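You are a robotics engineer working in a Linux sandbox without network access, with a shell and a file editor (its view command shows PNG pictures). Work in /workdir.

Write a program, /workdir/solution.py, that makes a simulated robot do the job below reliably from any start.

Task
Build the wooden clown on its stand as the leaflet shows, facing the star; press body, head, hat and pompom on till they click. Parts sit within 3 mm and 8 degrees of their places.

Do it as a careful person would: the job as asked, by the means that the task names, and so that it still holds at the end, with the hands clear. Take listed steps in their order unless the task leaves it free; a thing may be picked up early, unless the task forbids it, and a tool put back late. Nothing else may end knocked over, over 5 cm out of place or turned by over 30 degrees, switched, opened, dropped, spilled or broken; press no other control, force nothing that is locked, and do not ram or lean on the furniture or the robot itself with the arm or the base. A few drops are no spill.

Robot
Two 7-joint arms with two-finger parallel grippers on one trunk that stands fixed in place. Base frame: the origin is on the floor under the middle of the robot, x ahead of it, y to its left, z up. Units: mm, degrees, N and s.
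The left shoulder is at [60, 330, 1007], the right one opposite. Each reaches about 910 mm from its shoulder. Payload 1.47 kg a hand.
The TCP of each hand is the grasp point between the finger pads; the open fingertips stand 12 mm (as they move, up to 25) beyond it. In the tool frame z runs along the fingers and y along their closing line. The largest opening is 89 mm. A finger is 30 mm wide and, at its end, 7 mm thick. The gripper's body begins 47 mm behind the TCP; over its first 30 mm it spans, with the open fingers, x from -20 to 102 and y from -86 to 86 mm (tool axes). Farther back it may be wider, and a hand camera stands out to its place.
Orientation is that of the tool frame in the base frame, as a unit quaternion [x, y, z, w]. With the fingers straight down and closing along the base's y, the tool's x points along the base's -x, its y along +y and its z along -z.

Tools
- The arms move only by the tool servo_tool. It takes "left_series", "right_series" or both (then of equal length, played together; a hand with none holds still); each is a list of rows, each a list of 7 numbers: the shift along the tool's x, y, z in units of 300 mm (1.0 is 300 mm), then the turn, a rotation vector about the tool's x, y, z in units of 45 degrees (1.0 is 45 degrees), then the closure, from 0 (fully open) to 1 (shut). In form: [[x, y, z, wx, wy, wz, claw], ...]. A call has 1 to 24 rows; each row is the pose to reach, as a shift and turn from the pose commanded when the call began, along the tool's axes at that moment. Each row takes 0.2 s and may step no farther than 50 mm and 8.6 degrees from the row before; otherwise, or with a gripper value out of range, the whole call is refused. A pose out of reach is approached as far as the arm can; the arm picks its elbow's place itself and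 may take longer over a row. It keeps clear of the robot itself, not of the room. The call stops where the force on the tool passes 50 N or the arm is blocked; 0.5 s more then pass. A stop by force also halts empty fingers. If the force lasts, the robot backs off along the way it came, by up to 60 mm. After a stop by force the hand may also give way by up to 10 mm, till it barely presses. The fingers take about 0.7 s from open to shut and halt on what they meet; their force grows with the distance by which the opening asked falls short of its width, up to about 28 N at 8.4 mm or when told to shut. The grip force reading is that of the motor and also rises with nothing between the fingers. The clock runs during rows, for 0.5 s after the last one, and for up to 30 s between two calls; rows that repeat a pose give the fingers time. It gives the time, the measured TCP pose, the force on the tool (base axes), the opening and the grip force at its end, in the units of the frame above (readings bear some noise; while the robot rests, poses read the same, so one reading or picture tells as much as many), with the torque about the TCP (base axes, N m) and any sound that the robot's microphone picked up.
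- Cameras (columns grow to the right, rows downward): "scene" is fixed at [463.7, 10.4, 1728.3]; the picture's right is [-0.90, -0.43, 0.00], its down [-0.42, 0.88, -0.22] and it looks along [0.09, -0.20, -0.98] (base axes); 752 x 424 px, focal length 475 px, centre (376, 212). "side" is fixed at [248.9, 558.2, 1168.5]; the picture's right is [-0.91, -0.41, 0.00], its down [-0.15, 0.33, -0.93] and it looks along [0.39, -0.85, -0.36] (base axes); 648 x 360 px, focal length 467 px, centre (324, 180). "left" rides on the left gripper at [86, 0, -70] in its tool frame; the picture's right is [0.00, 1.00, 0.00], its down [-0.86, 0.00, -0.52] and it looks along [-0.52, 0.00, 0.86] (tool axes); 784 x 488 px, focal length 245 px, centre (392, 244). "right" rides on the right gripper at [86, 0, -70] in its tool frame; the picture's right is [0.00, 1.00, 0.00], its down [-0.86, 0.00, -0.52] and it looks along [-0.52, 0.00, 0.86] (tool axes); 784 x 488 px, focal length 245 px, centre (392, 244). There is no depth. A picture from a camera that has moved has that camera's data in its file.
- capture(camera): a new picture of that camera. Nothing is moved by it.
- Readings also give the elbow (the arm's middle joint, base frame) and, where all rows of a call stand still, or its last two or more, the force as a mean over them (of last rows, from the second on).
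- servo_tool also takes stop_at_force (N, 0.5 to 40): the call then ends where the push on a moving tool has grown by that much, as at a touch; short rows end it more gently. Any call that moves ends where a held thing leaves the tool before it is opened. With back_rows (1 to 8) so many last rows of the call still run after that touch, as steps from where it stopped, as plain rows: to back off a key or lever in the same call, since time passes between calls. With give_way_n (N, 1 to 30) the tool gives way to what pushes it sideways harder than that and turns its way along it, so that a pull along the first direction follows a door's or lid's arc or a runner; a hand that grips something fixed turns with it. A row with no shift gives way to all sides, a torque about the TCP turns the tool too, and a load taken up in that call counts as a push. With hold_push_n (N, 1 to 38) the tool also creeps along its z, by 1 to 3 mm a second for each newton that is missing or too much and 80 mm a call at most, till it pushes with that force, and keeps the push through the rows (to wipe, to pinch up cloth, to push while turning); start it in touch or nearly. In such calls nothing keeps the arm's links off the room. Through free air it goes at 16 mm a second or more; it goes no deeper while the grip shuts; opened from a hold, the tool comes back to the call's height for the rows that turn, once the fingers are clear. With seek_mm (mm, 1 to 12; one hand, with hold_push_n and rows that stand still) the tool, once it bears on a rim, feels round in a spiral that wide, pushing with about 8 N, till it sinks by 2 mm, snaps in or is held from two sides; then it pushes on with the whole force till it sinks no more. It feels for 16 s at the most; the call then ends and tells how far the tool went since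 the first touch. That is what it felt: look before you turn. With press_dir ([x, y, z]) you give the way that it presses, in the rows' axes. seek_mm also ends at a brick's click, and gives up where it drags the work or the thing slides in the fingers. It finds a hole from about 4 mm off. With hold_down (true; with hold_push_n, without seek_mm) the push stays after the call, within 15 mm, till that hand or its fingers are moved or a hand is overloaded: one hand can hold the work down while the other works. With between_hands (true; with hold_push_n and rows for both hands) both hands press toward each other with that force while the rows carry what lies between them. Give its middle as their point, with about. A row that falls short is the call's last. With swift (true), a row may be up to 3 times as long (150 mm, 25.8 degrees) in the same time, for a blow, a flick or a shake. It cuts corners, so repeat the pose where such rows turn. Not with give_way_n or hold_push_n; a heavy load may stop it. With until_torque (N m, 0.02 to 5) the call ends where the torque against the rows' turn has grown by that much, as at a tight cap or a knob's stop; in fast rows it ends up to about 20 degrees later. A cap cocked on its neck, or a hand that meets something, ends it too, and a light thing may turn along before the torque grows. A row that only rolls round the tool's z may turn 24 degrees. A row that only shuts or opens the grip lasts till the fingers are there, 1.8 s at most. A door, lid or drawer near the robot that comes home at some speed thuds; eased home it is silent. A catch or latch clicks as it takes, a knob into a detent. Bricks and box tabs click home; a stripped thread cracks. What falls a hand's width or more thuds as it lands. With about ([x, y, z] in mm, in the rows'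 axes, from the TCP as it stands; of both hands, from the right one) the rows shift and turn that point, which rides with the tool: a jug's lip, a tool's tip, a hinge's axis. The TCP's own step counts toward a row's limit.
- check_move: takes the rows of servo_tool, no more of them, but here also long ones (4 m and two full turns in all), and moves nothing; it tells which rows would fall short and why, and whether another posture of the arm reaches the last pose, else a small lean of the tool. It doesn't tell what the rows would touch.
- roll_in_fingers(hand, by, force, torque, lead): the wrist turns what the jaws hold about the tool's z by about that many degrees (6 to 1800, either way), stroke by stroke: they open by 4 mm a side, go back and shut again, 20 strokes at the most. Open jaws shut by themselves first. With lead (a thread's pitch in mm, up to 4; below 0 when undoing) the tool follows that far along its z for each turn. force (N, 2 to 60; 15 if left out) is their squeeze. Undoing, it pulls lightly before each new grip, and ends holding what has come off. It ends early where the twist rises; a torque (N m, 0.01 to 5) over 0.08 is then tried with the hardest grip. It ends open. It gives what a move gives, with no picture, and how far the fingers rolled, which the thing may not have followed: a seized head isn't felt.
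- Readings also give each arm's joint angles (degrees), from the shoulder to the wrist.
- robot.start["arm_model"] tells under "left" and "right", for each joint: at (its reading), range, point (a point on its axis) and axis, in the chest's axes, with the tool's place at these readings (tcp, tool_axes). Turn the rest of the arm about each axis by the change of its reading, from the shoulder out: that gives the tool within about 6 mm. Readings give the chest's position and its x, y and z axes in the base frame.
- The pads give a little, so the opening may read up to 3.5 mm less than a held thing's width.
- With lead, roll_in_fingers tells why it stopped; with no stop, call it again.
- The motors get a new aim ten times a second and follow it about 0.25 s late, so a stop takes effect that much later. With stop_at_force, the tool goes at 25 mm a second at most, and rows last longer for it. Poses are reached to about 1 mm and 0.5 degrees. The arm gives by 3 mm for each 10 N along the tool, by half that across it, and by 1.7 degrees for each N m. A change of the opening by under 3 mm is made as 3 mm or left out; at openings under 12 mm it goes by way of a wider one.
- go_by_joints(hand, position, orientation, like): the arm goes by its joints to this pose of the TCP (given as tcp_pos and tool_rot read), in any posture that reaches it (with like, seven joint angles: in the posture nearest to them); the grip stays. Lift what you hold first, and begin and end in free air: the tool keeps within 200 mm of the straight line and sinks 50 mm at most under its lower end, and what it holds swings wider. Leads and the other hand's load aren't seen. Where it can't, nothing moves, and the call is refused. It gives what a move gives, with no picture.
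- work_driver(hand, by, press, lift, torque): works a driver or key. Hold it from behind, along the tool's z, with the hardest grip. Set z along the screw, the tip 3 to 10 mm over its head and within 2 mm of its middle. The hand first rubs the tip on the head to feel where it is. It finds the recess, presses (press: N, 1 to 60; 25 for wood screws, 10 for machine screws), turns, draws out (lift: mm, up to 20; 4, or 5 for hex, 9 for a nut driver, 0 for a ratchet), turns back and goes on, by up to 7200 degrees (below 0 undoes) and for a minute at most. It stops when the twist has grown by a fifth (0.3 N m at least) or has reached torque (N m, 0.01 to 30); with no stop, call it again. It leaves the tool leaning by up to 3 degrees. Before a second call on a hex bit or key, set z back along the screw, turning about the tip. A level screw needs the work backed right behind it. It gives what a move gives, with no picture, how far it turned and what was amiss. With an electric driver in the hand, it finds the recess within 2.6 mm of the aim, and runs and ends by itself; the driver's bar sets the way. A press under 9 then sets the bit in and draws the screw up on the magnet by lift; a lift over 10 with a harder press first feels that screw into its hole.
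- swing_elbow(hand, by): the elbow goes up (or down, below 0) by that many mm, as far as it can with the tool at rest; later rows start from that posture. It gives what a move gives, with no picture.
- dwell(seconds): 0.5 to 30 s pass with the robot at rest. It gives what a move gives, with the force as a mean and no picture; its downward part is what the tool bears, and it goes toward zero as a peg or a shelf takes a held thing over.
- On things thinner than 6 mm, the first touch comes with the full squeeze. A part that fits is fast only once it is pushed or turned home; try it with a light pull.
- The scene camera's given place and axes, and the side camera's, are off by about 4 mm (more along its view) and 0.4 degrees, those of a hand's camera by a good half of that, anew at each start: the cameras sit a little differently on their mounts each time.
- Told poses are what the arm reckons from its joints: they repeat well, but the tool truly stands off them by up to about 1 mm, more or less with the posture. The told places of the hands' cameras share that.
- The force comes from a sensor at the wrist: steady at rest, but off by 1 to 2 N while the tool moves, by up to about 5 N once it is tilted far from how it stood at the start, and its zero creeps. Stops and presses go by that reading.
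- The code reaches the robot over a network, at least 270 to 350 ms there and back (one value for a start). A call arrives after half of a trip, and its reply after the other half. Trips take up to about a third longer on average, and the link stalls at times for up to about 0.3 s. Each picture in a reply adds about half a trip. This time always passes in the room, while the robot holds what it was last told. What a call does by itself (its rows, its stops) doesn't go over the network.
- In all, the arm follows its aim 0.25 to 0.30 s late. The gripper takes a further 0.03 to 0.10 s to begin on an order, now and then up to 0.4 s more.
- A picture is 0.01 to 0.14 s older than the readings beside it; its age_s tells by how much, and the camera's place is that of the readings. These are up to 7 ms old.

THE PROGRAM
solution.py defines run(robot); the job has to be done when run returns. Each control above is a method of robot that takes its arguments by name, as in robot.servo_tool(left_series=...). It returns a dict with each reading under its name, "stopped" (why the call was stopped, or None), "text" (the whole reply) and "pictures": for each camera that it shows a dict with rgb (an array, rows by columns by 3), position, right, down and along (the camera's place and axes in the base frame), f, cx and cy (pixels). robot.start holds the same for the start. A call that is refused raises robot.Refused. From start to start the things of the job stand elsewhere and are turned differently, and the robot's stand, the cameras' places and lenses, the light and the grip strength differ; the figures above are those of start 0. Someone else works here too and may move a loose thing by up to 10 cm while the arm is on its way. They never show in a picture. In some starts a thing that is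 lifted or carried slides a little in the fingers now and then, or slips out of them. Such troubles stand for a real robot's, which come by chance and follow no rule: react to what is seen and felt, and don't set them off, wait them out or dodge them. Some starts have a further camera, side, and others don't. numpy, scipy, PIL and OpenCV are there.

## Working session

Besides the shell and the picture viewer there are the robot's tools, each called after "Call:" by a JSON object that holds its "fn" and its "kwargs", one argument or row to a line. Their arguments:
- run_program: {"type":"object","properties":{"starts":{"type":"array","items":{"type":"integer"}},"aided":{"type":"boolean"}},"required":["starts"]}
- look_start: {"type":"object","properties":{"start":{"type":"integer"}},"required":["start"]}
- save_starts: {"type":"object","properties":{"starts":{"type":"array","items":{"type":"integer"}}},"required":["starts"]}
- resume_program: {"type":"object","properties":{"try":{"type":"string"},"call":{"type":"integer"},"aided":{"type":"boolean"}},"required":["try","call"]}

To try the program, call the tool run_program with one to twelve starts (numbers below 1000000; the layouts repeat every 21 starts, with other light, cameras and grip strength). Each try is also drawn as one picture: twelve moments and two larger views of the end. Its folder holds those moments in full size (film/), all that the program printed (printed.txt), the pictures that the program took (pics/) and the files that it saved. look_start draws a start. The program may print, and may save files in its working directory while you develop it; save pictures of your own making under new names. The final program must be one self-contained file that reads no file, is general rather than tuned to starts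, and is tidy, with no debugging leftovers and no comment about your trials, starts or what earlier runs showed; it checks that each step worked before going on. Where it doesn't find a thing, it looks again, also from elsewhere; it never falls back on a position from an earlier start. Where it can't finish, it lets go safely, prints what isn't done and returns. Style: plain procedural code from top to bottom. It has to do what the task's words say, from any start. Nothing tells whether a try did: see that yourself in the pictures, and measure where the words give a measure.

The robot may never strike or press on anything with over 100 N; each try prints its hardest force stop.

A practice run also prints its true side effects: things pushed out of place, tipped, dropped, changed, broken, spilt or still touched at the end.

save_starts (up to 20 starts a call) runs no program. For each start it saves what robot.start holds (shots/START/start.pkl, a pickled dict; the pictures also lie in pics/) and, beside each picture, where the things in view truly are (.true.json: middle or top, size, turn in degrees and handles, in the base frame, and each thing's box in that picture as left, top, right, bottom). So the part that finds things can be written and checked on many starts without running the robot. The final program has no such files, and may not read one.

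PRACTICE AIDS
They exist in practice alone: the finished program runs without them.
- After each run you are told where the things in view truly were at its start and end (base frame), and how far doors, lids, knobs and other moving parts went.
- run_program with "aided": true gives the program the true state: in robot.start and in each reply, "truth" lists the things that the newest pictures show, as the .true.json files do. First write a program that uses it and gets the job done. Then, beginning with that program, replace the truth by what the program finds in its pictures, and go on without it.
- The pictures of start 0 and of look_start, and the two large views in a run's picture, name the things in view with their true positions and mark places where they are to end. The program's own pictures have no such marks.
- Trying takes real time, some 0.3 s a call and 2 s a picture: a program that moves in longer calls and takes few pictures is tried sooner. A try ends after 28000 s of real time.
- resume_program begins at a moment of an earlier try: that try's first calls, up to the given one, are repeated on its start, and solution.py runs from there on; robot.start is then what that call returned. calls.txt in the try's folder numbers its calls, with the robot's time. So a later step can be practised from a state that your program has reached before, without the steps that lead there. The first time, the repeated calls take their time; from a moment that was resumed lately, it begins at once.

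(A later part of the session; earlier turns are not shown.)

```bash
cd /workdir && cat src/d_arms.py
```

```text
# ---------------------------------------------------------------- arms

JOINT_LOW = np.array([-165, -105, -165, 30, -165, -75, -168.0])
JOINT_HIGH = np.array([165, 108, 165, 170, 165, 140, 168.0])
LINK_RADII = np.array([65, 65, 68, 62, 62, 58, 52, 46, 42, 48, 56, 54, 56, 48, 46.0])
EMPTY = 1.5            # fingers that shut further than this hold nothing


class Setback(Exception):
    """A step did not work as planned and has to be planned anew."""


class NoWay(Setback):
    """An arm was not moved, as no free way was found for it."""


def take_readings(reply):
    for hand in HANDS:
        ARMS[hand].update(
            pose=frame(reply[hand + '_tcp_pos'], Rotation.from_quat(reply[hand + '_tool_rot']).as_matrix()),
            joints=np.array(reply[hand + '_joint angles']), opening=reply[hand + '_width'],
            force=np.array(reply[hand + '_force']))
    LINK['time'] = reply['time']  # DEV
    heard = reply.get('text', '').partition('heard:')[2].partition('\n')[0]
    if heard: log('HEARD', heard)  # DEV
    LINK['clicks'] = LINK.get('clicks', 0) + ('snap' in heard or 'click' in heard)
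    return reply


def load_arms(start):
    chest = np.array(start['chest position'])
    for hand in HANDS:
        model = start['arm_model'][hand]
        axes = unit(np.array(model['axis'], float))
        tool = Rotation.from_matrix(np.array(model['tool_axes']).T).as_matrix()
        ARMS[hand] = dict(zero=np.array(model['at']), axes=axes, pivots=np.array(model['point']) + chest,
                          skews=np.array([np.cross(np.eye(3), axis) for axis in axes]),
                          tool=frame(np.array(model['tcp']) + chest, tool),
                          claw=0.0, mount=np.eye(4), load=None)
    take_readings(start)


def forward(hand, joints):
    """Tool poses for rows of joint angles, with a point on each joint's axis and that axis."""
    arm = ARMS[hand]
    angles = np.radians(np.atleast_2d(joints) - arm['zero'])[..., None, None]
    rotation, shift = np.tile(np.eye(3), (len(angles), 1, 1)), 0
    pivots, axes = [], []
    for i, skew in enumerate(arm['skews']):
        pivots.append(rotation @ arm['pivots'][i] + shift)
        axes.append(rotation @ arm['axes'][i])
        rotation = rotation @ (np.eye(3) + np.sin(angles[:, i]) * skew + (1 - np.cos(angles[:, i])) * (skew @ skew))
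        shift = pivots[-1] - rotation @ arm['pivots'][i]
    return frame(shift, rotation) @ arm['tool'], np.stack(pivots, 1), np.stack(axes, 1)


def inverse(hand, poses, seed=None, rounds=30):
    """Joint angles for tool poses, and which are reached.  The elbow is kept upright and off the wall."""
    poses = poses.reshape(-1, 4, 4)
    joints = np.tile([0.0, 30, 0, 80, 0, 45, 0], (len(poses), 1))
    if seed is None:
        side = 1 if hand == 'right' else -1
        joints[:, 0] = side * heading(poses[:, :3, 3] - 200 * poses[:, :3, 2] - ARMS[hand]['pivots'][0])
        rest = np.swapaxes(forward(hand, joints)[0][:, :3, :3], 1, 2) @ poses[:, :3, :3]
        roll = np.arctan2(rest[:, 1, 0] - rest[:, 0, 1], rest[:, 0, 0] + rest[:, 1, 1])
        joints[:, 6] = np.clip(side * np.degrees(roll), -165, 165)
    else:
        joints[:] = seed
    for step in range(rounds):
        now, pivots, axes = forward(hand, joints)
        error = np.c_[(poses[:, :3, 3] - now[:, :3, 3]) / 250,
                      np.radians(to_vector(poses[:, :3, :3] @ np.swapaxes(now[:, :3, :3], 1, 2)))]
        columns = np.concatenate([np.cross(axes, now[:, None, :3, 3] - pivots) / 250, axes], 2)
        jacobian = np.swapaxes(columns, 1, 2)
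        early = step < rounds - 6
        pull = -np.radians(joints) * [0, 0, 0.3, 0, 0.09, 0, 0] * (early and seed is None)
        if early and hand == 'right':
            forearm = pivots[:, 3] + 40 * axes[:, 4] - 72 * axes[:, 3]
            inward = np.cross(axes[:, :3], forearm[:, None] - pivots[:, :3])[..., 1]
            pull[:, :3] += inward * np.maximum(0, ROOM['wall'] + 135 - forearm[:, 1:2]) / 50000
        damped = jacobian @ columns + np.eye(6) * (0.01 if early else 1e-4)
        change = columns @ np.linalg.solve(damped, error[..., None] - jacobian @ pull[..., None])
        change = np.degrees(change[..., 0] + pull)
        change *= np.minimum(1, 20 / (np.abs(change).max(1, keepdims=True) + 1e-9))
        joints = np.clip(joints + change, JOINT_LOW, JOINT_HIGH)
    now = forward(hand, joints)[0]
    return joints, (length(poses[:, :3, 3] - now[:, :3, 3]) < 1) & (np.abs(poses - now)[:, :3, :3].max((1, 2)) < 0.006)


def strain(joints):
    """Grows from nothing as postures near a joint's limit or a straight arm."""
    slack = np.minimum(joints - JOINT_LOW, JOINT_HIGH - joints)
    return (np.maximum(0, 1 - slack / 20) ** 2).sum(-1)


def link_balls(hand, joints):
    """Tool poses, and the centres of balls (with LINK_RADII) that cover the arm."""
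    poses, pivots, axes = forward(hand, joints)
    side = 1 if hand == 'left' else -1
    shoulder, elbow, wrist = pivots[:, 1], pivots[:, 3], pivots[:, 4]
    upper, fore, elbow_out, wrist_out = (side * axes[:, i] * sign for i, sign in ((2, -1), (4, -1), (3, 1), (5, 1)))
    flange, knuckle = (poses[:, :3, 3] - back * poses[:, :3, 2] for back in (150, 250))
    return poses, np.stack([
        shoulder + 130 * upper, shoulder + 215 * upper, elbow - 20 * elbow_out, elbow + 72 * elbow_out,
        wrist - 310 * fore + 55 * elbow_out, wrist - 245 * fore + 20 * elbow_out, wrist - 180 * fore,
        wrist - 120 * fore + 55 * wrist_out, wrist - 60 * fore + 80 * wrist_out, wrist + 70 * wrist_out,
        wrist - 15 * wrist_out, (wrist + knuckle) / 2, knuckle, (knuckle + flange) / 2, flange], 1)


def room_gap(points):
    """How far points are from the table top, the side wall and the leaflets that lean back."""
    height = points[..., 2] - ROOM['top']
    return np.minimum(np.minimum(height, points[..., 1] - ROOM['wall']),
                      (np.interp(points[..., 1], *ROOM['leaflet']) - points[..., 0]) * 0.96 + height * 0.28)


def hand_points(opening):
    opening = round(opening)
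    if ('skin', opening) not in MODELS:
        pieces = hand_pieces(opening)
        MODELS['skin', opening] = np.concatenate([surface(pieces[:6], 4)[0], surface(pieces[6:], 9)[0]]
                                                 + [piece['corners'] for piece in pieces])
    return MODELS['skin', opening]


def hand_gap(poses, opening, points, most=60.0):
    """How far a hand at each of these poses stays from some points, up to most."""
    gaps = np.full(len(poses), float(most))
    if not len(poses):
        return gaps
    spots = poses[:, :3, 3]
    points = points[((points > spots.min(0) - 180 - most) & (points < spots.max(0) + 180 + most)).all(1)]
    for start in range(0, len(poses) if len(points) else 0, 64):
        back = invert(poses[start:start + 64]).astype(np.float32)
        x, y, z = np.swapaxes(back[:, :3, :3] @ points.T.astype(np.float32) + back[:, :3, 3:], 0, 1)
        y = np.abs(y)
        near = (z < 26 + most) & (z > -160 - most) & (y < opening / 2 + 48 + most) & (np.abs(x - 30) < 88 + most)
        near &= (z < -45 + most) | ((np.abs(x) < 19 + most) & (y < opening / 2 + 42 + most))
        owner = start + np.nonzero(near)[0]
        pieces = hand_pieces(opening)
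        np.minimum.at(gaps, owner, distance_to(pieces[:10:2] + pieces[10:], np.c_[x[near], y[near], z[near]]))
    return gaps


def points_of(things, spacing=None):
    points = np.concatenate([apply(thing['pose'], MODELS[thing['kind']]['points']) for thing in things]
                            + [np.zeros((0, 3))])
    return points if spacing is None else points[thin_out(points, spacing)]


def known_things(*but):
    return [thing for thing in THINGS if not thing.get('lost') and all(thing is not other for other in but)]


def standing_things():
    return [thing for thing in known_things() if all(thing is not ARMS[hand]['load'] for hand in HANDS)]


def arm_gaps(hand, joints, obstacles, other_joints=None):
    """How far an arm's links, short of the hand, stay from the room, some points and the other arm."""
    poses, balls = link_balls(hand, joints)
    gaps = (room_gap(balls) - LINK_RADII).min(1)
    high = obstacles[obstacles[:, 2] > balls[..., 2].min() - 120]
    if len(high):
        high = high[thin_out(high, 15)]
        gaps = np.minimum(gaps, (length(balls[:, 6:, None] - high).min(2) - LINK_RADII[6:]).min(1))
    if other_joints is not None:
        other_poses, others = link_balls(OTHER[hand], other_joints)
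        apart = length(balls[:, :, None] - others[:, None]) - LINK_RADII[:, None] - LINK_RADII
        gaps = np.minimum(gaps, apart.min((1, 2)))
        for tools, links in ((poses, others), (other_poses, balls)):
            for back, radius in ((0, 35), (70, 60)):
                apart = length(backed(tools, back)[:, None, :3, 3] - links) - LINK_RADII - radius
                gaps = np.minimum(gaps, apart[:, :-2].min(1))
    return gaps


def free_gaps(hand, joints, obstacles, other_joints=None):
    """How far an arm, its hand and its load stay from everything, the other arm included."""
    arm, other = ARMS[hand], ARMS[OTHER[hand]]
    other_joints = other['joints'] if other_joints is None else other_joints
    other_pose, other_balls = link_balls(OTHER[hand], other_joints)
    beside = [obstacles, apply(other_pose[0], hand_points(other['opening']))]
    if other['load'] is not None:
        beside.append(apply(other_pose[0] @ other['grip'], MODELS[other['load']['kind']]['points'][::4]))
    beside = np.concatenate(beside)
    poses = forward(hand, joints)[0]
    corners = np.concatenate([piece['corners'] for piece in hand_pieces(arm['opening'])])
    gaps = np.minimum(arm_gaps(hand, joints, beside, other_joints), hand_gap(poses, arm['opening'], beside))
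    if arm['load'] is not None:
        model = MODELS[arm['load']['kind']]
        corners = np.concatenate([corners, apply(arm['grip'], model['hull'][thin_out(model['hull'], 8)])])
        for i, local in enumerate(apply(invert(poses @ arm['grip']), beside)):
            near = local[length(local - model['middle']) < model['radius'] + 30]
            gaps[i] = distance_to(model['core'], near).min(initial=gaps[i])
    corners = apply(poses, corners)
    gaps = np.minimum(gaps, (length(corners[:, :, None] - other_balls[0]) - LINK_RADII).min((1, 2)))
    return np.minimum(gaps, room_gap(corners).min(1))


def all_obstacles():
    return np.concatenate([points_of(standing_things(), 6), ROOM['clutter']])


def leg_is_free(hand, start, end, obstacles):
    """Whether the straight way between two postures keeps clear, and keeps a load over the table."""
    way = np.linspace(start, end, int(np.abs(end - start).max() / 4) + 3)
    gaps = free_gaps(hand, way, obstacles)
    from_ends = np.minimum(np.abs(way - start).max(1), np.abs(way - end).max(1))
    needed = np.minimum(20, min(gaps[0], gaps[-1]) - 4 + 0.2 * from_ends)
    reach = forward(hand, way)[0][:, 0, 3]
    over = ARMS[hand]['load'] is None or reach.min() > min(ROOM['front'] + 30, reach[0], reach[-1]) - 15
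    return over and (gaps >= needed).all()


def route(hand, goal):
    """Postures that lead the arm freely to a goal: straight, else raised, else by a detour."""
    start, obstacles = ARMS[hand]['joints'], all_obstacles()
    if leg_is_free(hand, start, goal, obstacles):
        return [goal]
    ends = np.array([start, goal])
    poses = forward(hand, ends)[0]
    back = unit(ARMS[hand]['pivots'][0] - poses[:, :3, 3]) * [1, 1, 0]
    outs = [[start], [goal]]
    for rise, draw in ((40, 0), (90, 0), (40, 50), (150, 30), (90, 90)):
        raised, reached = inverse(hand, shifted(poses, rise * UP + draw * back), ends, 14)
        for end in (0, 1):
            if reached[end] and leg_is_free(hand, ends[end], raised[end], obstacles):
                outs[end].append(raised[end])
        if leg_is_free(hand, outs[0][-1], outs[1][-1], obstacles):
            return [outs[0][-1]] * (len(outs[0]) > 1) + [outs[1][-1]] * (len(outs[1]) > 1) + [goal]
    for attempt in range(150):
        first, last = (RNG.integers(len(out)) for out in outs)
        a, b = outs[0][first], outs[1][last]
        stray = RNG.normal(0, 0.6 + attempt / 80, 7) * [14, 12, 14, 12, 20, 20, 20]
        middle = np.clip(a + (b - a) * RNG.uniform(0.2, 0.8) + stray, JOINT_LOW, JOINT_HIGH)
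        if (free_gaps(hand, middle[None], obstacles)[0] > 30
                and leg_is_free(hand, a, middle, obstacles) and leg_is_free(hand, middle, b, obstacles)):
            return [a] * int(first > 0) + [middle] + [b] * int(last > 0) + [goal]
    raise NoWay('no free way for the %s arm' % hand)


def hop_size(hand, start, end, most):
    """The share of a leg that go_by_joints can take at once, with the tool near its straight line."""
    hops = np.ceil(np.abs(end - start).max() / most + 1e-6)
    while hops < 10:
        spots = forward(hand, np.linspace(start, start + (end - start) / hops, 12))[0][:, :3, 3]
        if (length(spots - np.linspace(spots[0], spots[-1], 12)).max() < 110
                and spots[:, 2].min() > spots[[0, -1], 2].min() - 25):
            break
        hops += 1
    return 1 / hops


def travel(hand, goal):
    """Takes an arm to a posture through free air."""
    arm, most = ARMS[hand], 100.0
    way = route(hand, goal)
    for _ in range(60):
        share = hop_size(hand, arm['joints'], way[0], most)
        hop = share * (way[0] - arm['joints'])
        posture = arm['joints'] + hop
        pose = forward(hand, posture)[0][0]
        try:
            reply = take_readings(LINK['robot'].go_by_joints(
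                hand=hand, position=pose[:3, 3].tolist(), like=posture.tolist(),
                orientation=Rotation.from_matrix(pose[:3, :3]).as_quat().tolist()))
            most = min(100.0, 1.3 * most)
        except LINK['robot'].Refused as refusal:
            log('refused', hand, arm['joints'], posture, 'other', ARMS[OTHER[hand]]['joints'], refusal)  # DEV
            if np.abs(hop).max() > 15:
                most = 0.6 * np.abs(hop).max()
                continue
            reply = glide(hand, [pose], stop_at_force=10)
        log('hop', hand, pose[:3, 3], 'q', posture.round(), 'dq', (arm['joints'] - posture).round(), reply['stopped'])  # DEV
        carry_load(hand, reply)
        if reply['stopped'] or length(arm['pose'][:3, 3] - pose[:3, 3]) > 15:
            log('STOPPED', remarks(reply), arm['pose'][:3, 3], pose[:3, 3])  # DEV
            raise Setback('the %s arm was stopped on its way' % hand)
        if np.abs(arm['joints'] - posture).max() > 40:
            way = route(hand, goal)
        elif share == 1:
            way = way[1:]
            if not way:
                return carry_load(hand, take_readings(LINK['robot'].dwell(seconds=0.5)))
    raise Setback('the %s arm does not arrive' % hand)


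def carry_load(hand, reply):
    """Moves what a hand holds along with it, and notices when it is gone."""
    arm = ARMS[hand]
    part = arm['load']
    if part is None:
        return
    if 'left the tool' in (reply['stopped'] or ''):
        take_readings(LINK['robot'].dwell(seconds=2))
    part['pose'] = arm['pose'] @ arm['grip']
    if arm['opening'] < EMPTY:
        arm['load'] = None
        part.update(lost='seat' not in part, fallen=True, looked=False)
        raise Setback('the %s slipped out of the %s hand' % (part['kind'], hand))


def glide(hand, goals, stride=25.0, rest=0, **options):
    """Moves the tool along straight lines through some poses, by at most stride mm a row."""
    arm = ARMS[hand]
    here, way = arm['pose'], []
    for goal in goals:
        shift, swing = goal[:3, 3] - here[:3, 3], to_vector(goal[:3, :3] @ here[:3, :3].T)
        count = int(max(1, np.ceil(length(shift) / stride), np.ceil(length(swing) / 5)))
        shares = np.arange(1, count + 1)[:, None] / count
        way += list(frame(here[:3, 3] + shares * shift, from_vector(shares * swing) @ here[:3, :3]))
        here = goal
    way += [here] * rest
    here = arm['pose']
    while way:
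        steps = invert(here) @ np.array(way[:24])
        rows = np.c_[steps[:, :3, 3] / 300, to_vector(steps[:, :3, :3]) / 45, np.full(len(steps), arm['claw'])]
        reply = take_readings(LINK['robot'].servo_tool(**{hand + '_series': rows.tolist()}, **options))
        here, way = way[:24][-1], way[24:]
        log('glide', hand, arm['pose'][:3, 3], 'err', arm['pose'][:3, 3] - here[:3, 3], 'F', arm['force'], 'w', arm['opening'], (reply['stopped'] or '')[:90])  # DEV
        carry_load(hand, reply)
        if reply['stopped']:
            break
    return reply


def set_opening(hand, opening):
    """Moves the fingers and waits for them; an opening of nothing grips with full force."""
    ARMS[hand]['claw'] = float(np.clip(1 - opening / FULL_OPENING, 0, 1))
    return glide(hand, [ARMS[hand]['pose']], rest=2)


def snapshot(hand):
    """A picture from a hand's camera, with the places of both hands in it."""
    arm = ARMS[hand]
    shot = LINK['robot'].capture(camera=hand)
    picture = picture_from(shot['pictures'][hand])
    arm['pose'] = picture['told'] @ invert(CAMERA_MOUNT)
    carry_load(hand, shot)
    picture.update(hand=hand, pose=picture['told'] @ arm['mount'],
                   hands=[(hand_pieces(ARMS[h]['opening'])[:10 if h == hand else None], ARMS[h]['pose']) for h in HANDS])
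    if 'table' in arm:
        develop(picture, arm['table'])
    keep(picture, shot)  # DEV
    return picture


def picture_from(shot):
    axes = Rotation.from_matrix(np.array([shot['right'], shot['down'], shot['along']]).T).as_matrix()
    pose = frame(shot['position'], axes)
    return dict(raw=shot['rgb'], told=pose, pose=pose, f=shot['f'], centre=np.array([shot['cx'], shot['cy']], float),
                hand=None, hands=[])
```

```bash
cd /workdir && cat src/e_survey.py src/f_plan.py
```

```text
# ---------------------------------------------------------------- survey

SURVEY_VIEWS = {       # TCP, azimuth, tilt and roll: varied enough to calibrate the cameras
    'right': [((560, -340, 905), 0, 25, 0), ((620, -300, 905), 0, 8, -75), ((710, -330, 905), -5, 40, 0),
              ((620, -190, 905), 5, 68, 0), ((700, -120, 905), 18, 35, 0), ((580, -170, 905), 0, 8, 75)],
    'left': [((560, 190, 905), -5, 25, 0), ((620, 150, 905), -10, 8, -75), ((710, 160, 905), -10, 40, 0),
             ((610, 40, 905), -15, 68, 0), ((700, -10, 905), -25, 35, 0), ((570, 20, 905), -20, 8, 75)]}
PARKING = {'right': frame((400, -330, 1090), aim(5, 20)), 'left': frame((420, 380, 1080), aim(0, 20))}


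def park(hand):
    """Takes an empty hand out of the way; a load stays over the table."""
    if ARMS[hand]['load'] is None and np.abs(ARMS[hand]['joints'] - ARMS[hand]['parked']).max() > 15:
        travel(hand, ARMS[hand]['parked'])


def measure_room(pictures):
    """Finds the table's front edge, the wall at its right and the foot of the leaflets."""
    xs, ys = np.arange(400, 920, 2.0), np.arange(-800, 300, 2.0)
    spots = np.stack(np.broadcast_arrays(xs[:, None], ys, ROOM['top']), -1)
    votes, views = 0, 1e-9
    for picture in pictures:
        index, seen = index_at(picture, spots)
        weight = seen / project(picture, spots)[1] ** 2
        votes, views = votes + weight * MODELS['colours'][index, TABLE], views + weight
    table = cv2.morphologyEx((votes / views > 0.5).astype(np.uint8), cv2.MORPH_OPEN, np.ones((7, 7)))
    count, labels, sizes, _ = cv2.connectedComponentsWithStats(table)
    table = labels == 1 + sizes[1:, cv2.CC_STAT_AREA].argmax() if count > 1 else table
    wide = np.flatnonzero(table.sum(0) > 50)
    if len(wide) < 120:
        return
    ends = xs[::-1][table[::-1].argmax(0)] * table.any(0)
    foot = np.percentile(ends[wide[50:]], 30)
    ROOM.update(wall=ys[wide[0]] - 2, front=np.median(xs[table[:, wide].argmax(0)]) - 8,
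                leaflet=(ys, np.maximum(foot, cv2.erode(ends[None], np.ones((1, 21)))[0])))


def measure_clutter(pictures):
    """Fills with points the space over the table that no picture shows to be empty or taken by a known thing."""
    cells = np.moveaxis(np.mgrid[ROOM['front'] + 15:850:4, ROOM['wall'] + 15:400:4, 4:120:4], 0, -1) + ROOM['top'] * UP
    empty, views = 0, 0
    for picture in pictures:
        known = ~uncovered(picture, bodies_in(picture, THINGS)[2:])
        plain = (MODELS['colours'][picture['index'], TABLE] > 0.5) | (cv2.dilate(np.uint8(known), np.ones((4, 4))) > 0)
        free, seen = index_at(dict(picture, index=plain), cells)
        eye = picture['pose'][:3, 3]
        behind = eye + (cells - eye) * ((eye[2] - ROOM['top']) / np.maximum(eye[2] - cells[..., 2:], 1))
        seen &= free | ((behind[..., 0] > ROOM['front'] + 12) & (room_gap(behind + 10 * UP) > 7))
        empty, views = empty + (free & seen), views + seen
    full = empty < 0.15 * views + 0.5 * (views < 6)
    full[..., 0] = ndimage.binary_opening(full[..., 0] & (views[..., 0] > 1), np.ones((2, 2)))
    for level in range(1, full.shape[2]):
        below = full[..., level - 1]
        full[..., level] &= below | ndimage.binary_dilation(below) & (views[..., level] > 2)
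    ROOM['clutter'] = cells[full & ~ndimage.binary_erosion(full, border_value=1)]


def vantages(hand, target, ideal, spread, apart, count=700):
    """Free postures from which a hand's camera looks at a spot about along a direction; the eye's places; costs."""
    ways = unit(unit(ideal) + RNG.normal(0, 0.22 * spread, (count, 3)))
    sights = unit(np.c_[RNG.uniform(-0.35, 0.35, count), RNG.uniform(-0.45, 0.05, count), np.ones(count)])
    squared = from_vector(unit(np.cross(sights, UP)) * angle_between(sights, UP)[:, None])
    axes = aim(heading(ways), angle_between(ways, -UP), RNG.uniform(-180, 180, count)) @ squared
    eyes = target - ways * RNG.uniform(105, 150 + 50 * spread, (count, 1))
    poses = frame(eyes, axes) @ invert(CAMERA_MOUNT)
    joints, reached = inverse(hand, poses)
    heights = room_gap(apply(poses, hand_points(FULL_OPENING)[::25])).min(1)
    costs = (angle_between(ways, ideal) / 25 + length(target - eyes) / 50 + np.maximum(0, 55 - heights) / 30
             + np.abs(joints - ARMS[hand]['joints']).max(1) / 120 + 2 * strain(joints))
    for picture in apart:
        costs += np.maximum(0, 65 - angle_between(ways, target - picture['pose'][:3, 3])) / 12
    order, obstacles, free = np.argsort(costs), all_obstacles(), []
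    order = order[(reached & (heights > 18))[order]]
    while len(order) and len(free) < 25:
        free += list(order[:40][free_gaps(hand, joints[order[:40]], obstacles) > 18])
        order = order[40:]
    return joints[free], eyes[free], costs[free]


def watch(hand, target, ideal, things=(), apart=()):
    """Takes a picture from a free place that shows a spot and some things well, and not as other pictures do."""
    other = ARMS[OTHER[hand]]
    marks = [apply(thing['pose'], MODELS[thing['kind']]['points']) for thing in things] + [target[None]]
    marks = np.concatenate([points[np.argsort(length(points - target))[:200:10]] for points in marks])
    bodies = [(hand_pieces(other['opening']), other['pose'])] + [
        (MODELS[thing['kind']]['core'], thing['pose']) for thing in known_things(*things)
        if length(centre_of(thing) - target) < 150]
    joints, eyes, costs = map(np.concatenate, zip(*[vantages(hand, target, ideal, spread, apart) for spread in (1, 3)]))
    costs += [4 * (first_hits(eye, marks - eye, bodies)[0] < 0.97).mean() for eye in eyes]
    for i in np.argsort(costs)[:8]:
        try:
            travel(hand, joints[i])
        except NoWay:
            continue
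        log('watch', hand, 'cost %.1f of %d' % (costs[i], len(costs)), 'range %.0f slope %.0f' % (length(eyes[i] - target), angle_between(target - eyes[i], -UP)))  # DEV
        return snapshot(hand)
    raise NoWay('the %s hand finds no place to look from' % hand)


def sweep(hands):
    """Pictures of the whole table from high up."""
    pictures = []
    for hand in hands:
        park(OTHER[hand])
        for position, azimuth, tilt, roll in SURVEY_VIEWS[hand]:
            for rise in (0, 50, 100):
                pose = frame(np.maximum(position, (0, ROOM['wall'] + 175, 0)) + rise * UP, aim(azimuth, tilt, roll))
                joints, reached = inverse(hand, pose)
                if reached[0] and free_gaps(hand, joints, all_obstacles())[0] > 10:
                    travel(hand, joints[0])
                    pictures.append(snapshot(hand))
                    break
        park(hand)
    return pictures


def take_stock(pictures):
    """Looks for everything; what is not found for certain counts as lost."""
    for thorough in (False, True):
        for kind in SEARCH_ORDER:
            if sum(thing['kind'] == kind for thing in THINGS) < SEARCH_ORDER.count(kind):
                thing = look_for(pictures, kind, THINGS, seeds=12 if thorough else 4)
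                if thing and thing['score'] > SURE[kind] - 0.2 * thorough:
                    THINGS.append(thing)


def survey(start):
    """Looks the table over with both hands: calibrates their cameras, measures the room and finds the things."""
    ROOM.update(top=740.0, front=490.0, wall=-480.0, leaflet=([0], [845.0]),
                clutter=np.mgrid[490:850:25, -600:400:25, 860:861].reshape(3, -1).T)
    scene = picture_from(start['pictures']['scene'])
    develop(scene, table_colour([scene]))
    measure_room([scene])
    for hand in HANDS:
        ARMS[hand]['parked'] = inverse(hand, PARKING[hand])[0][0]
    park(HANDS[1])
    pictures = sweep(HANDS)
    study(pictures)


def study(pictures):
    for hand in HANDS:
        ARMS[hand]['table'] = table_colour([picture for picture in pictures if picture['hand'] == hand])
    for picture in pictures:
        develop(picture, ARMS[picture['hand']]['table'])
    fit(pictures, [], [], reaches=(16, 10, 6, 3, 2), calibrate=True)
    measure_room(pictures)
    take_stock(pictures)
    marks = [thing for thing in THINGS if thing['kind'] in ('stand', 'bead', 'hat', 'shoe', 'body')]
    fit(pictures, marks, [leeway_at_rest(thing) for thing in marks], [thing for thing in THINGS if all(
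        thing is not mark for mark in marks)], (3, 2, 2), calibrate=True)
    measure_clutter(pictures)
    for kind in SEARCH_ORDER[1:]:
        if sum(thing['kind'] == kind for thing in THINGS) < SEARCH_ORDER.count(kind):
            THINGS.append(dict(kind=kind, pose=None, lost=True, score=0))
    log('room', ROOM['front'], ROOM['wall'], ROOM['leaflet'][1].min(), 'clutter', len(ROOM['clutter']), 'found', len(known_things()), ' '.join('%s %.2f' % (t['kind'], t['score']) for t in THINGS))  # DEV
# ---------------------------------------------------------------- planning grips

TIP_SPOTS = ((0, 4), (12, 3), (-12, 3))               # on the pad: off its middle, and back from its tip
DEEP_SPOTS = ((0, 12), (0, 6), (8, 7), (-8, 7))
PINCHES = dict(     # where the pads meet a part, its width there, their closing line, and an axis that this may turn about
    shoe=[((0, 0, 6.5), 20.7, 0, None), ((0, -19, 6.5), 22.4, 0, None), ((0, -10, 6.5), 40.5, 1, None)],
    frill=[((0, 0, 6), 25.8, 0, None)], bead=[((0, 0, 12), 25.6, 0, None)],
    body=[((0, 0, 18), 58.4, 0, None), ((0, 0, 18), 37.6, 1, None)],
    arm=[((3, 0, 8), 15.0, 1, 0), ((18, 0, 8), 14.2, 1, 0), ((28, 0, 8), 13.6, 1, 0),
         ((19.1, 0, 8), 53.8, 0, None)],
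    ruff=[((0, 0, 6), 53.0, 0, None)], head=[((0, 0, 20), 46.4, 0, 2)], hair=[((0, 0, 6), 44.0, 0, None)],
    hat=[((0, 0, 6), 29.0, 0, None)], pompom=[((0, 0, 6.5), 17.0, 0, None)],
    balloon=[((0, 0, 101), 26.7, 0, None), ((0, 0, 64), 4.9, 0, None), ((0, 0, 45), 4.9, 0, None)])
PLAY = 8.0             # by so much the fingers open wider than a part, at least
BACK_OFF = 45.0        # from so far back along the fingers a hand comes in
HOVER = 14.0           # so high over its peg a part is lined up
LIFT = 35.0            # so high a part is raised before it is carried off
REGRIP_COST = 7.0


def grips_for(part, odd=False):
    """Ways to hold a part: the tool's poses in the part's frame, the widths held, and a cost for slight holds.

    Odd grips come from above in random ways, some of them askew, for a part that is hard to get at.
    """
    kind, up = part['kind'], part['pose'][2, :3]
    spots = np.array(DEEP_SPOTS if kind in ('bead', 'body', 'head', 'balloon') else TIP_SPOTS, float)
    pitches = np.arange(0, 181 if kind in ROUND else 360, 15.0)
    found = []
    for middle, width, closing, axis in PINCHES[kind]:
        lines, awkward = np.eye(3)[[closing]], 2 * (kind == 'arm' and (closing == 0 or middle[0] < 10))
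        if axis is not None:
            level = unit(np.cross(np.eye(3)[axis], up + 1e-3))
            lines = from_vector(np.arange(0, 180, 15.0)[:, None] * np.eye(3)[axis]) @ level
        down = np.eye(3)[2 if axis is None else axis] * -1
        axes = np.stack([np.cross(lines, down), lines, np.tile(down, (len(lines), 1))], -1)
        axes = (axes[:, None, None] @ turn('YZ', pitches[:, None], np.array([0, 180]))).reshape(-1, 3, 3)
        for askew in (0, 8, 25) if odd else (0,):
            tried = axes
            if odd:
                tried = np.repeat(axes[(axes[:, :, 2] @ up < -0.2) & (np.abs(axes[:, :, 1] @ up) < 0.2)], 5, 0)
                swings = RNG.uniform(-1, 1, (2, len(tried), 1))
                tried = from_vector(askew * swings[0] * up) @ tried @ from_vector(swings[1] * (0, 8, 0))
            held = frame(np.c_[-spots[:, 0], 0 * spots[:, 0], spots[:, 1] - fingertip(width)])
            tools = (frame(middle, tried[:, None]) @ held).reshape(-1, 4, 4)
            slight = np.tile(3 / np.minimum(15 - np.abs(spots[:, 0]), spots[:, 1]), len(tried)) + askew / 12
            span = width + 8 * (askew > 10)
            fits = hand_gap(tools, span + 4, MODELS[kind]['points'][::2], 2) > 0.8
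            found.append((tools[fits], np.full(fits.sum(), span), slight[fits] + awkward))
    return [np.concatenate(column) for column in zip(*found)]


def flip(kind):
    """Turns a two-sided ring over, in its own frame."""
    return frame(2 * MODELS[kind]['middle'][2] * UP, turn('X', 180))


def alike_poses(kind, pose):
    """All the poses in which a part fills the same place."""
    if kind not in ROUND:
        return pose[None]
    up = pose[2, :3]
    spins = frame(rotation=turn('Z', np.arange(0, 360, 15.0) + (heading(up) + 90 if abs(up[2]) < 0.9 else 0)))
    return pose @ (np.r_[spins, spins @ flip(kind)] if kind in TWO_SIDED and up[2] < 0.7 else spins)


def rate(hand, tools, widths, obstacles, rise, alone=False):
    """What it costs a hand to hold something at each tool pose, to back off and to rise; and its postures."""
    costs, postures = np.full(len(tools), np.inf), np.zeros((len(tools), 7))
    wrists = backed(tools, 250)[:, :3, 3]
    near = np.flatnonzero((length(wrists - ARMS[hand]['pivots'][1]) < 740) & (room_gap(wrists) > 55))
    smear = np.concatenate([obstacles - drop * UP for drop in np.linspace(0, rise, int(rise / 5) + 2)])
    smear = np.concatenate([obstacles, smear[thin_out(smear, 3)]])
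    smear = smear[smear[:, 2] > ROOM['top']]
    for width in np.unique(widths[near]):
        live = near[widths[near] == width]
        for opening in (width, width + PLAY):
            corners = np.concatenate([piece['corners'] for piece in hand_pieces(opening)])
            live = live[room_gap(apply(tools[live], corners[:16])).min(1) > 1]
            live = live[room_gap(apply(tools[live], corners[16:])).min(1) > 3]
        if not len(live):
            continue
        joints, reached = inverse(hand, tools[live])
        live, joints = live[reached], joints[reached]
        gaps = hand_gap(tools[live], width + PLAY, smear, 12)
        live, joints, gaps = live[gaps > 1], joints[gaps > 1], gaps[gaps > 1]
        if not len(live):
            continue
        fine = hand_gap(backed(tools[live], BACK_OFF / 2), width + PLAY, obstacles, 12) > 1
        effort, room = 0, 60
        for poses in (tools[live], backed(tools[live], BACK_OFF), shifted(tools[live], rise * UP)):
            moved, reached = inverse(hand, poses, joints, 9)
            fine &= reached & (np.abs(moved - joints).max(1) < 40)
            effort = np.maximum(effort, strain(moved))
            room = np.minimum(room, arm_gaps(hand, moved, obstacles, None if alone else ARMS[OTHER[hand]]['parked']))
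        sight = angle_between(tools[live, :3, :3] @ (-1, 0, 1), -UP)
        cost = (4 * effort + 3 * np.maximum(0, 1 - gaps / 8) ** 2 + 3 * np.maximum(0, 1 - room / 40) ** 2
                + 0.5 * (sight / 45) ** 2)
        costs[live], postures[live] = np.where(fine & (room > 8), cost, np.inf), joints
    return costs, postures


def rate_places(hand, places, grips, widths, obstacles, rise):
    """For rows of alike part poses and some grips: the least costs, with their part poses and postures."""
    tools = places[:, None] @ grips[None, :, None]
    costs, postures = rate(hand, tools.reshape(-1, 4, 4), np.broadcast_to(widths[:, None], tools.shape[:3]).ravel(),
                           obstacles, rise)
    costs = costs.reshape(tools.shape[:3])
    row, grip, best = np.arange(len(places))[:, None], np.arange(len(grips)), costs.argmin(2)
    return costs.min(2), places[row, best], postures.reshape(costs.shape + (7,))[row, grip, best]


def holder_of(part):
    return next((hand for hand in HANDS if ARMS[hand]['load'] is part), None)


def obstacles_besides(part):
    return np.concatenate([points_of([thing for thing in standing_things() if thing is not part]), ROOM['clutter']])


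def rate_seats(hand, part, seats, grips, widths):
    """Like rate_places, for the best of some seats.  A ring may be let go higher up its peg, at a cost."""
    kind, obstacles, entry = part['kind'], obstacles_besides(part), STEPS[part['kind']]['entry']
    costs, places, postures = np.full(len(grips), np.inf), np.zeros((len(grips), 4, 4)), np.zeros((len(grips), 7))
    for drop in [drop for drop in (0, 6, 13, 22, 33, 46) if drop == 0 or (kind in LOOSE and drop <= entry - 7)]:
        toll = np.sqrt(drop / 4) * (1 if kind in ROUND else 2.5)
        open_ = np.flatnonzero(costs > toll + 1)
        rows = np.concatenate([alike_poses(kind, shifted(seat, drop * UP)) for seat in seats])[None]
        cost, place, posture = (column[0] for column in
                                rate_places(hand, rows, grips[open_], widths[open_], obstacles, entry - drop + HOVER))
        better = cost + toll < costs[open_]
        chosen = open_[better]
        costs[chosen], places[chosen], postures[chosen] = cost[better] + toll, place[better], posture[better]
    return costs, places, postures


def free_spots(part, count):
    """Roomy spots on the table, within easy reach."""
    spots = np.mgrid[ROOM['front'] + 50:730:12, ROOM['wall'] + 110:170:12].reshape(2, -1).T
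    taken = obstacles_besides(part)
    room = length(spots[:, None] - taken[thin_out(taken * [1, 1, 0], 6), :2]).min(1) - MODELS[part['kind']]['radius']
    worth = np.where(room > 8, np.minimum(room, 50) - length(spots - (580, -90)) / 12, -np.inf)
    found = []
    while len(found) < count and np.isfinite(worth.max()):
        found.append(np.r_[spots[worth.argmax()], 0])
        worth[length(spots - found[-1][:2]) < 90] = -np.inf
    return found


def resting_places(part):
    """Rows of alike poses in which a part may be set down, and what each costs."""
    kind = part['kind']
    rests, others = [np.eye(3)] * (kind not in ('arm', 'balloon')), MODELS[kind]['rests']
    while len(others) and len(rests) < 4:
        close = angle_between(others[:, None, 2], others[:, 2]) < 25
        common = close.sum(1).argmax()
        if all(angle_between(others[common, 2], rest[2]) > 40 for rest in rests) and not (
                kind in ROUND and any(abs(others[common, 2, 2] - rest[2, 2]) < 0.3 for rest in rests)):
            rests.append(others[common])
        others = others[~close[common]]
    rows, costs = [], []
    for spot in free_spots(part, 3):
        for rest in rests:
            flat = abs(rest[2, 2]) > 0.95
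            for yaw in [0] if flat and kind in ROUND else range(0, 360, 30):
                rows.append(alike_poses(kind, set_on_table(kind, turn('Z', yaw) @ rest, spot)))
                costs.append(0.0 if flat else 2.0)
    widest = max(map(len, rows), default=1)
    return np.array([np.resize(row, (widest, 4, 4)) for row in rows]).reshape(-1, widest, 4, 4), np.array(costs)


def rate_meetings(grips, widths):
    """For each pair of grips what it costs that both hands hold the part at once."""
    gaps = np.full((len(grips), len(grips)), -1.0)
    apart = angle_between(grips[:, None, :3, 2], grips[:, :3, 2])
    for width in np.unique(widths):
        for i in np.flatnonzero(widths == width):
            others = np.flatnonzero(apart[i] > 80)
            points = hand_points(width + PLAY)
            points = apply(grips[i], points[(points[:, 2] > -12) | (np.arange(len(points)) % 4 == 0)])
            for other in np.unique(widths[others]):
                same = others[widths[others] == other]
                gaps[i, same] = hand_gap(grips[same], other + PLAY, points, 10)
    gaps = np.minimum(gaps, gaps.T)
    return np.where(gaps > 2.5, 4 * np.maximum(0, 1 - gaps / 9) ** 2 + ((apart - 150) / 60) ** 2, np.inf)


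def first_holds(part):
    """Grips, their widths, their costs as later grips, and for each hand their rating as the first grip."""
    grips, widths, slight = grips_for(part)
    hand = holder_of(part)
    if hand:
        grips, widths = np.r_[[invert(ARMS[hand]['grip'])], grips], np.r_[ARMS[hand]['width'], widths]
        costs = np.r_[0, np.full(len(slight), np.inf)]
        return grips, widths, np.r_[np.inf, slight], {hand: [costs], OTHER[hand]: [costs + np.inf]}
    lying, obstacles, plain = alike_poses(part['kind'], part['pose'])[None], obstacles_besides(part), len(grips)
    for odd in (False, True):
        if odd:
            grips, widths, slight = map(np.concatenate, zip((grips, widths, slight), grips_for(part, odd)))
        picks = {hand: [column[0] for column in rate_places(hand, lying, grips, widths, obstacles, LIFT)]
                 for hand in HANDS}
        for hand in HANDS:
            picks[hand][0] += slight + part.get('misses', 0) * RNG.random(len(grips))
        if min(picks[hand][0].min() for hand in HANDS) < 4.5 or part['kind'] in ROUND:
            break
    slight[plain:] = np.inf
    return grips, widths, slight, picks


def plan_moves(part, seats):
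    """The cheapest way that takes a part to a seat, by way of other grips if need be, up to where it is let go.

    A move names an action ('pick', 'pass', 'set down' or 'mount'), the hand, the grip with its
    width and, except for passing, the part's pose and the arm's posture.
    """
    grips, widths, slight, picks = first_holds(part)
    index = np.flatnonzero(np.isfinite(np.minimum(*[picks[hand][0] for hand in HANDS])))
    if not len(index):
        raise Setback('no hand can grip the %s where it is' % part['kind'])
    for regrip in (False, True):
        if regrip:
            spare = RNG.permutation(np.flatnonzero(np.isfinite(slight)))[:900]
            ranks = [picks[hand][0] for hand in HANDS] + [np.full(len(grips), np.inf) for hand in HANDS]
            for hand, rank in zip(HANDS, ranks[2:]):
                rank[spare] = rate_seats(hand, part, seats, grips[spare], widths[spare])[0] + slight[spare]
            best = [np.argsort(rank + 1.5 * RNG.random(len(rank)))[:min(50, np.isfinite(rank).sum())] for rank in ranks]
            index = np.unique(np.concatenate(best + [spare[:50]]))
        mounts = {hand: rate_seats(hand, part, seats, grips[index], widths[index]) for hand in HANDS}
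        ways = {hand: mounts[hand][0][None] for hand in HANDS}
        if regrip:
            places, tolls = resting_places(part)
            rests = {hand: rate_places(hand, places, grips[index], widths[index], obstacles_besides(part), LIFT)
                     for hand in HANDS}
            meetings = rate_meetings(grips[index], widths[index])
            for _ in range(3):
                onward = {hand: ways[hand].min(0) + slight[index] + REGRIP_COST for hand in HANDS}
                from_rest = tolls + np.minimum(*[(rests[hand][0] + onward[hand]).min(1) for hand in HANDS])
                ways = {hand: np.r_[mounts[hand][0][None], meetings.T + onward[OTHER[hand]][:, None],
                                    rests[hand][0] + from_rest[:, None]] for hand in HANDS}
        totals = np.array([picks[hand][0][index] + ways[hand].min(0) for hand in HANDS])
        if totals.min() < REGRIP_COST + 3 * (not holder_of(part)):
            break
    if not np.isfinite(totals.min()):
        raise Setback('no way is found to bring the %s to its place' % part['kind'])
    hand, i = HANDS[totals.min(1).argmin()], totals.min(0).argmin()
    log('plan', part['kind'], hand, 'total %.1f' % totals.min(), 'first %.1f' % picks[hand][0][index[i]], 'grips', len(grips), len(index))  # DEV
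    moves = [] if holder_of(part) else [move_of('pick', hand, grips, widths, picks[hand], index[i])]
    while 0 < ways[hand][:, i].argmin() <= len(index):
        hand, i = OTHER[hand], ways[hand][:, i].argmin() - 1
        moves.append(dict(action='pass', hand=hand, grip=grips[index[i]], width=widths[index[i]]))
    row = ways[hand][:, i].argmin() - 1 - len(index)
    action, rated = ('mount', mounts[hand]) if row < 0 else ('set down', [column[row] for column in rests[hand]])
    return moves + [move_of(action, hand, grips[index], widths[index], rated, i)]


def move_of(action, hand, grips, widths, rated, i):
    return dict(action=action, hand=hand, grip=grips[i], width=widths[i], place=rated[1][i], posture=rated[2][i])


def plan_touch(part, grips, widths, slight, goal):
    """The best of some grips for taking a placed part where it is, and moving it a little to a goal."""
    lying, obstacles = alike_poses(part['kind'], part['pose'])[None], obstacles_besides(part)
    change, choices = goal @ invert(part['pose']), []
    for hand in HANDS:
        rated = [column[0] for column in rate_places(hand, lying, grips, widths, obstacles, 0)]
        costs = rated[0] + slight + part.get('misses', 0) * RNG.random(len(grips))
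        live = np.flatnonzero(np.isfinite(costs))
        costs[live] += rate(hand, change @ rated[1][live] @ grips[live], widths[live], obstacles, 0)[0]
        choices.append((costs.min(), move_of('pick', hand, grips, widths, rated, costs.argmin())))
    cost, move = min(choices, key=lambda choice: choice[0])
    log('plan touch', part['kind'], move['hand'], 'cost %.1f' % cost, 'tilt %.0f' % angle_between((move['place'] @ move['grip'])[:3, 2], -UP))  # DEV
    if not np.isfinite(cost):
        raise Setback('no hand gets at the %s in its place' % part['kind'])
    return move


def pressing_grips(kind):
    """Grips of the peg on top of a part in which the lowest edges of the fingertips bear on the part."""
    height, width = CLICKING[kind]
    azimuths, tilts, rolls = np.array(np.meshgrid(np.arange(0, 1 if kind in ROUND else 360, 15.0),
                                                  np.arange(10, 51, 10.0), (0.0, 180.0))).reshape(3, -1)
    corners = np.c_[np.where(rolls == 0, -14, 14), 0 * rolls, 0 * rolls + fingertip(width)]
    grips = frame((height + 1.2) * UP, aim(azimuths, tilts, rolls)) @ frame(-corners)
    return grips, np.full(len(grips), width), tilts / 15
```

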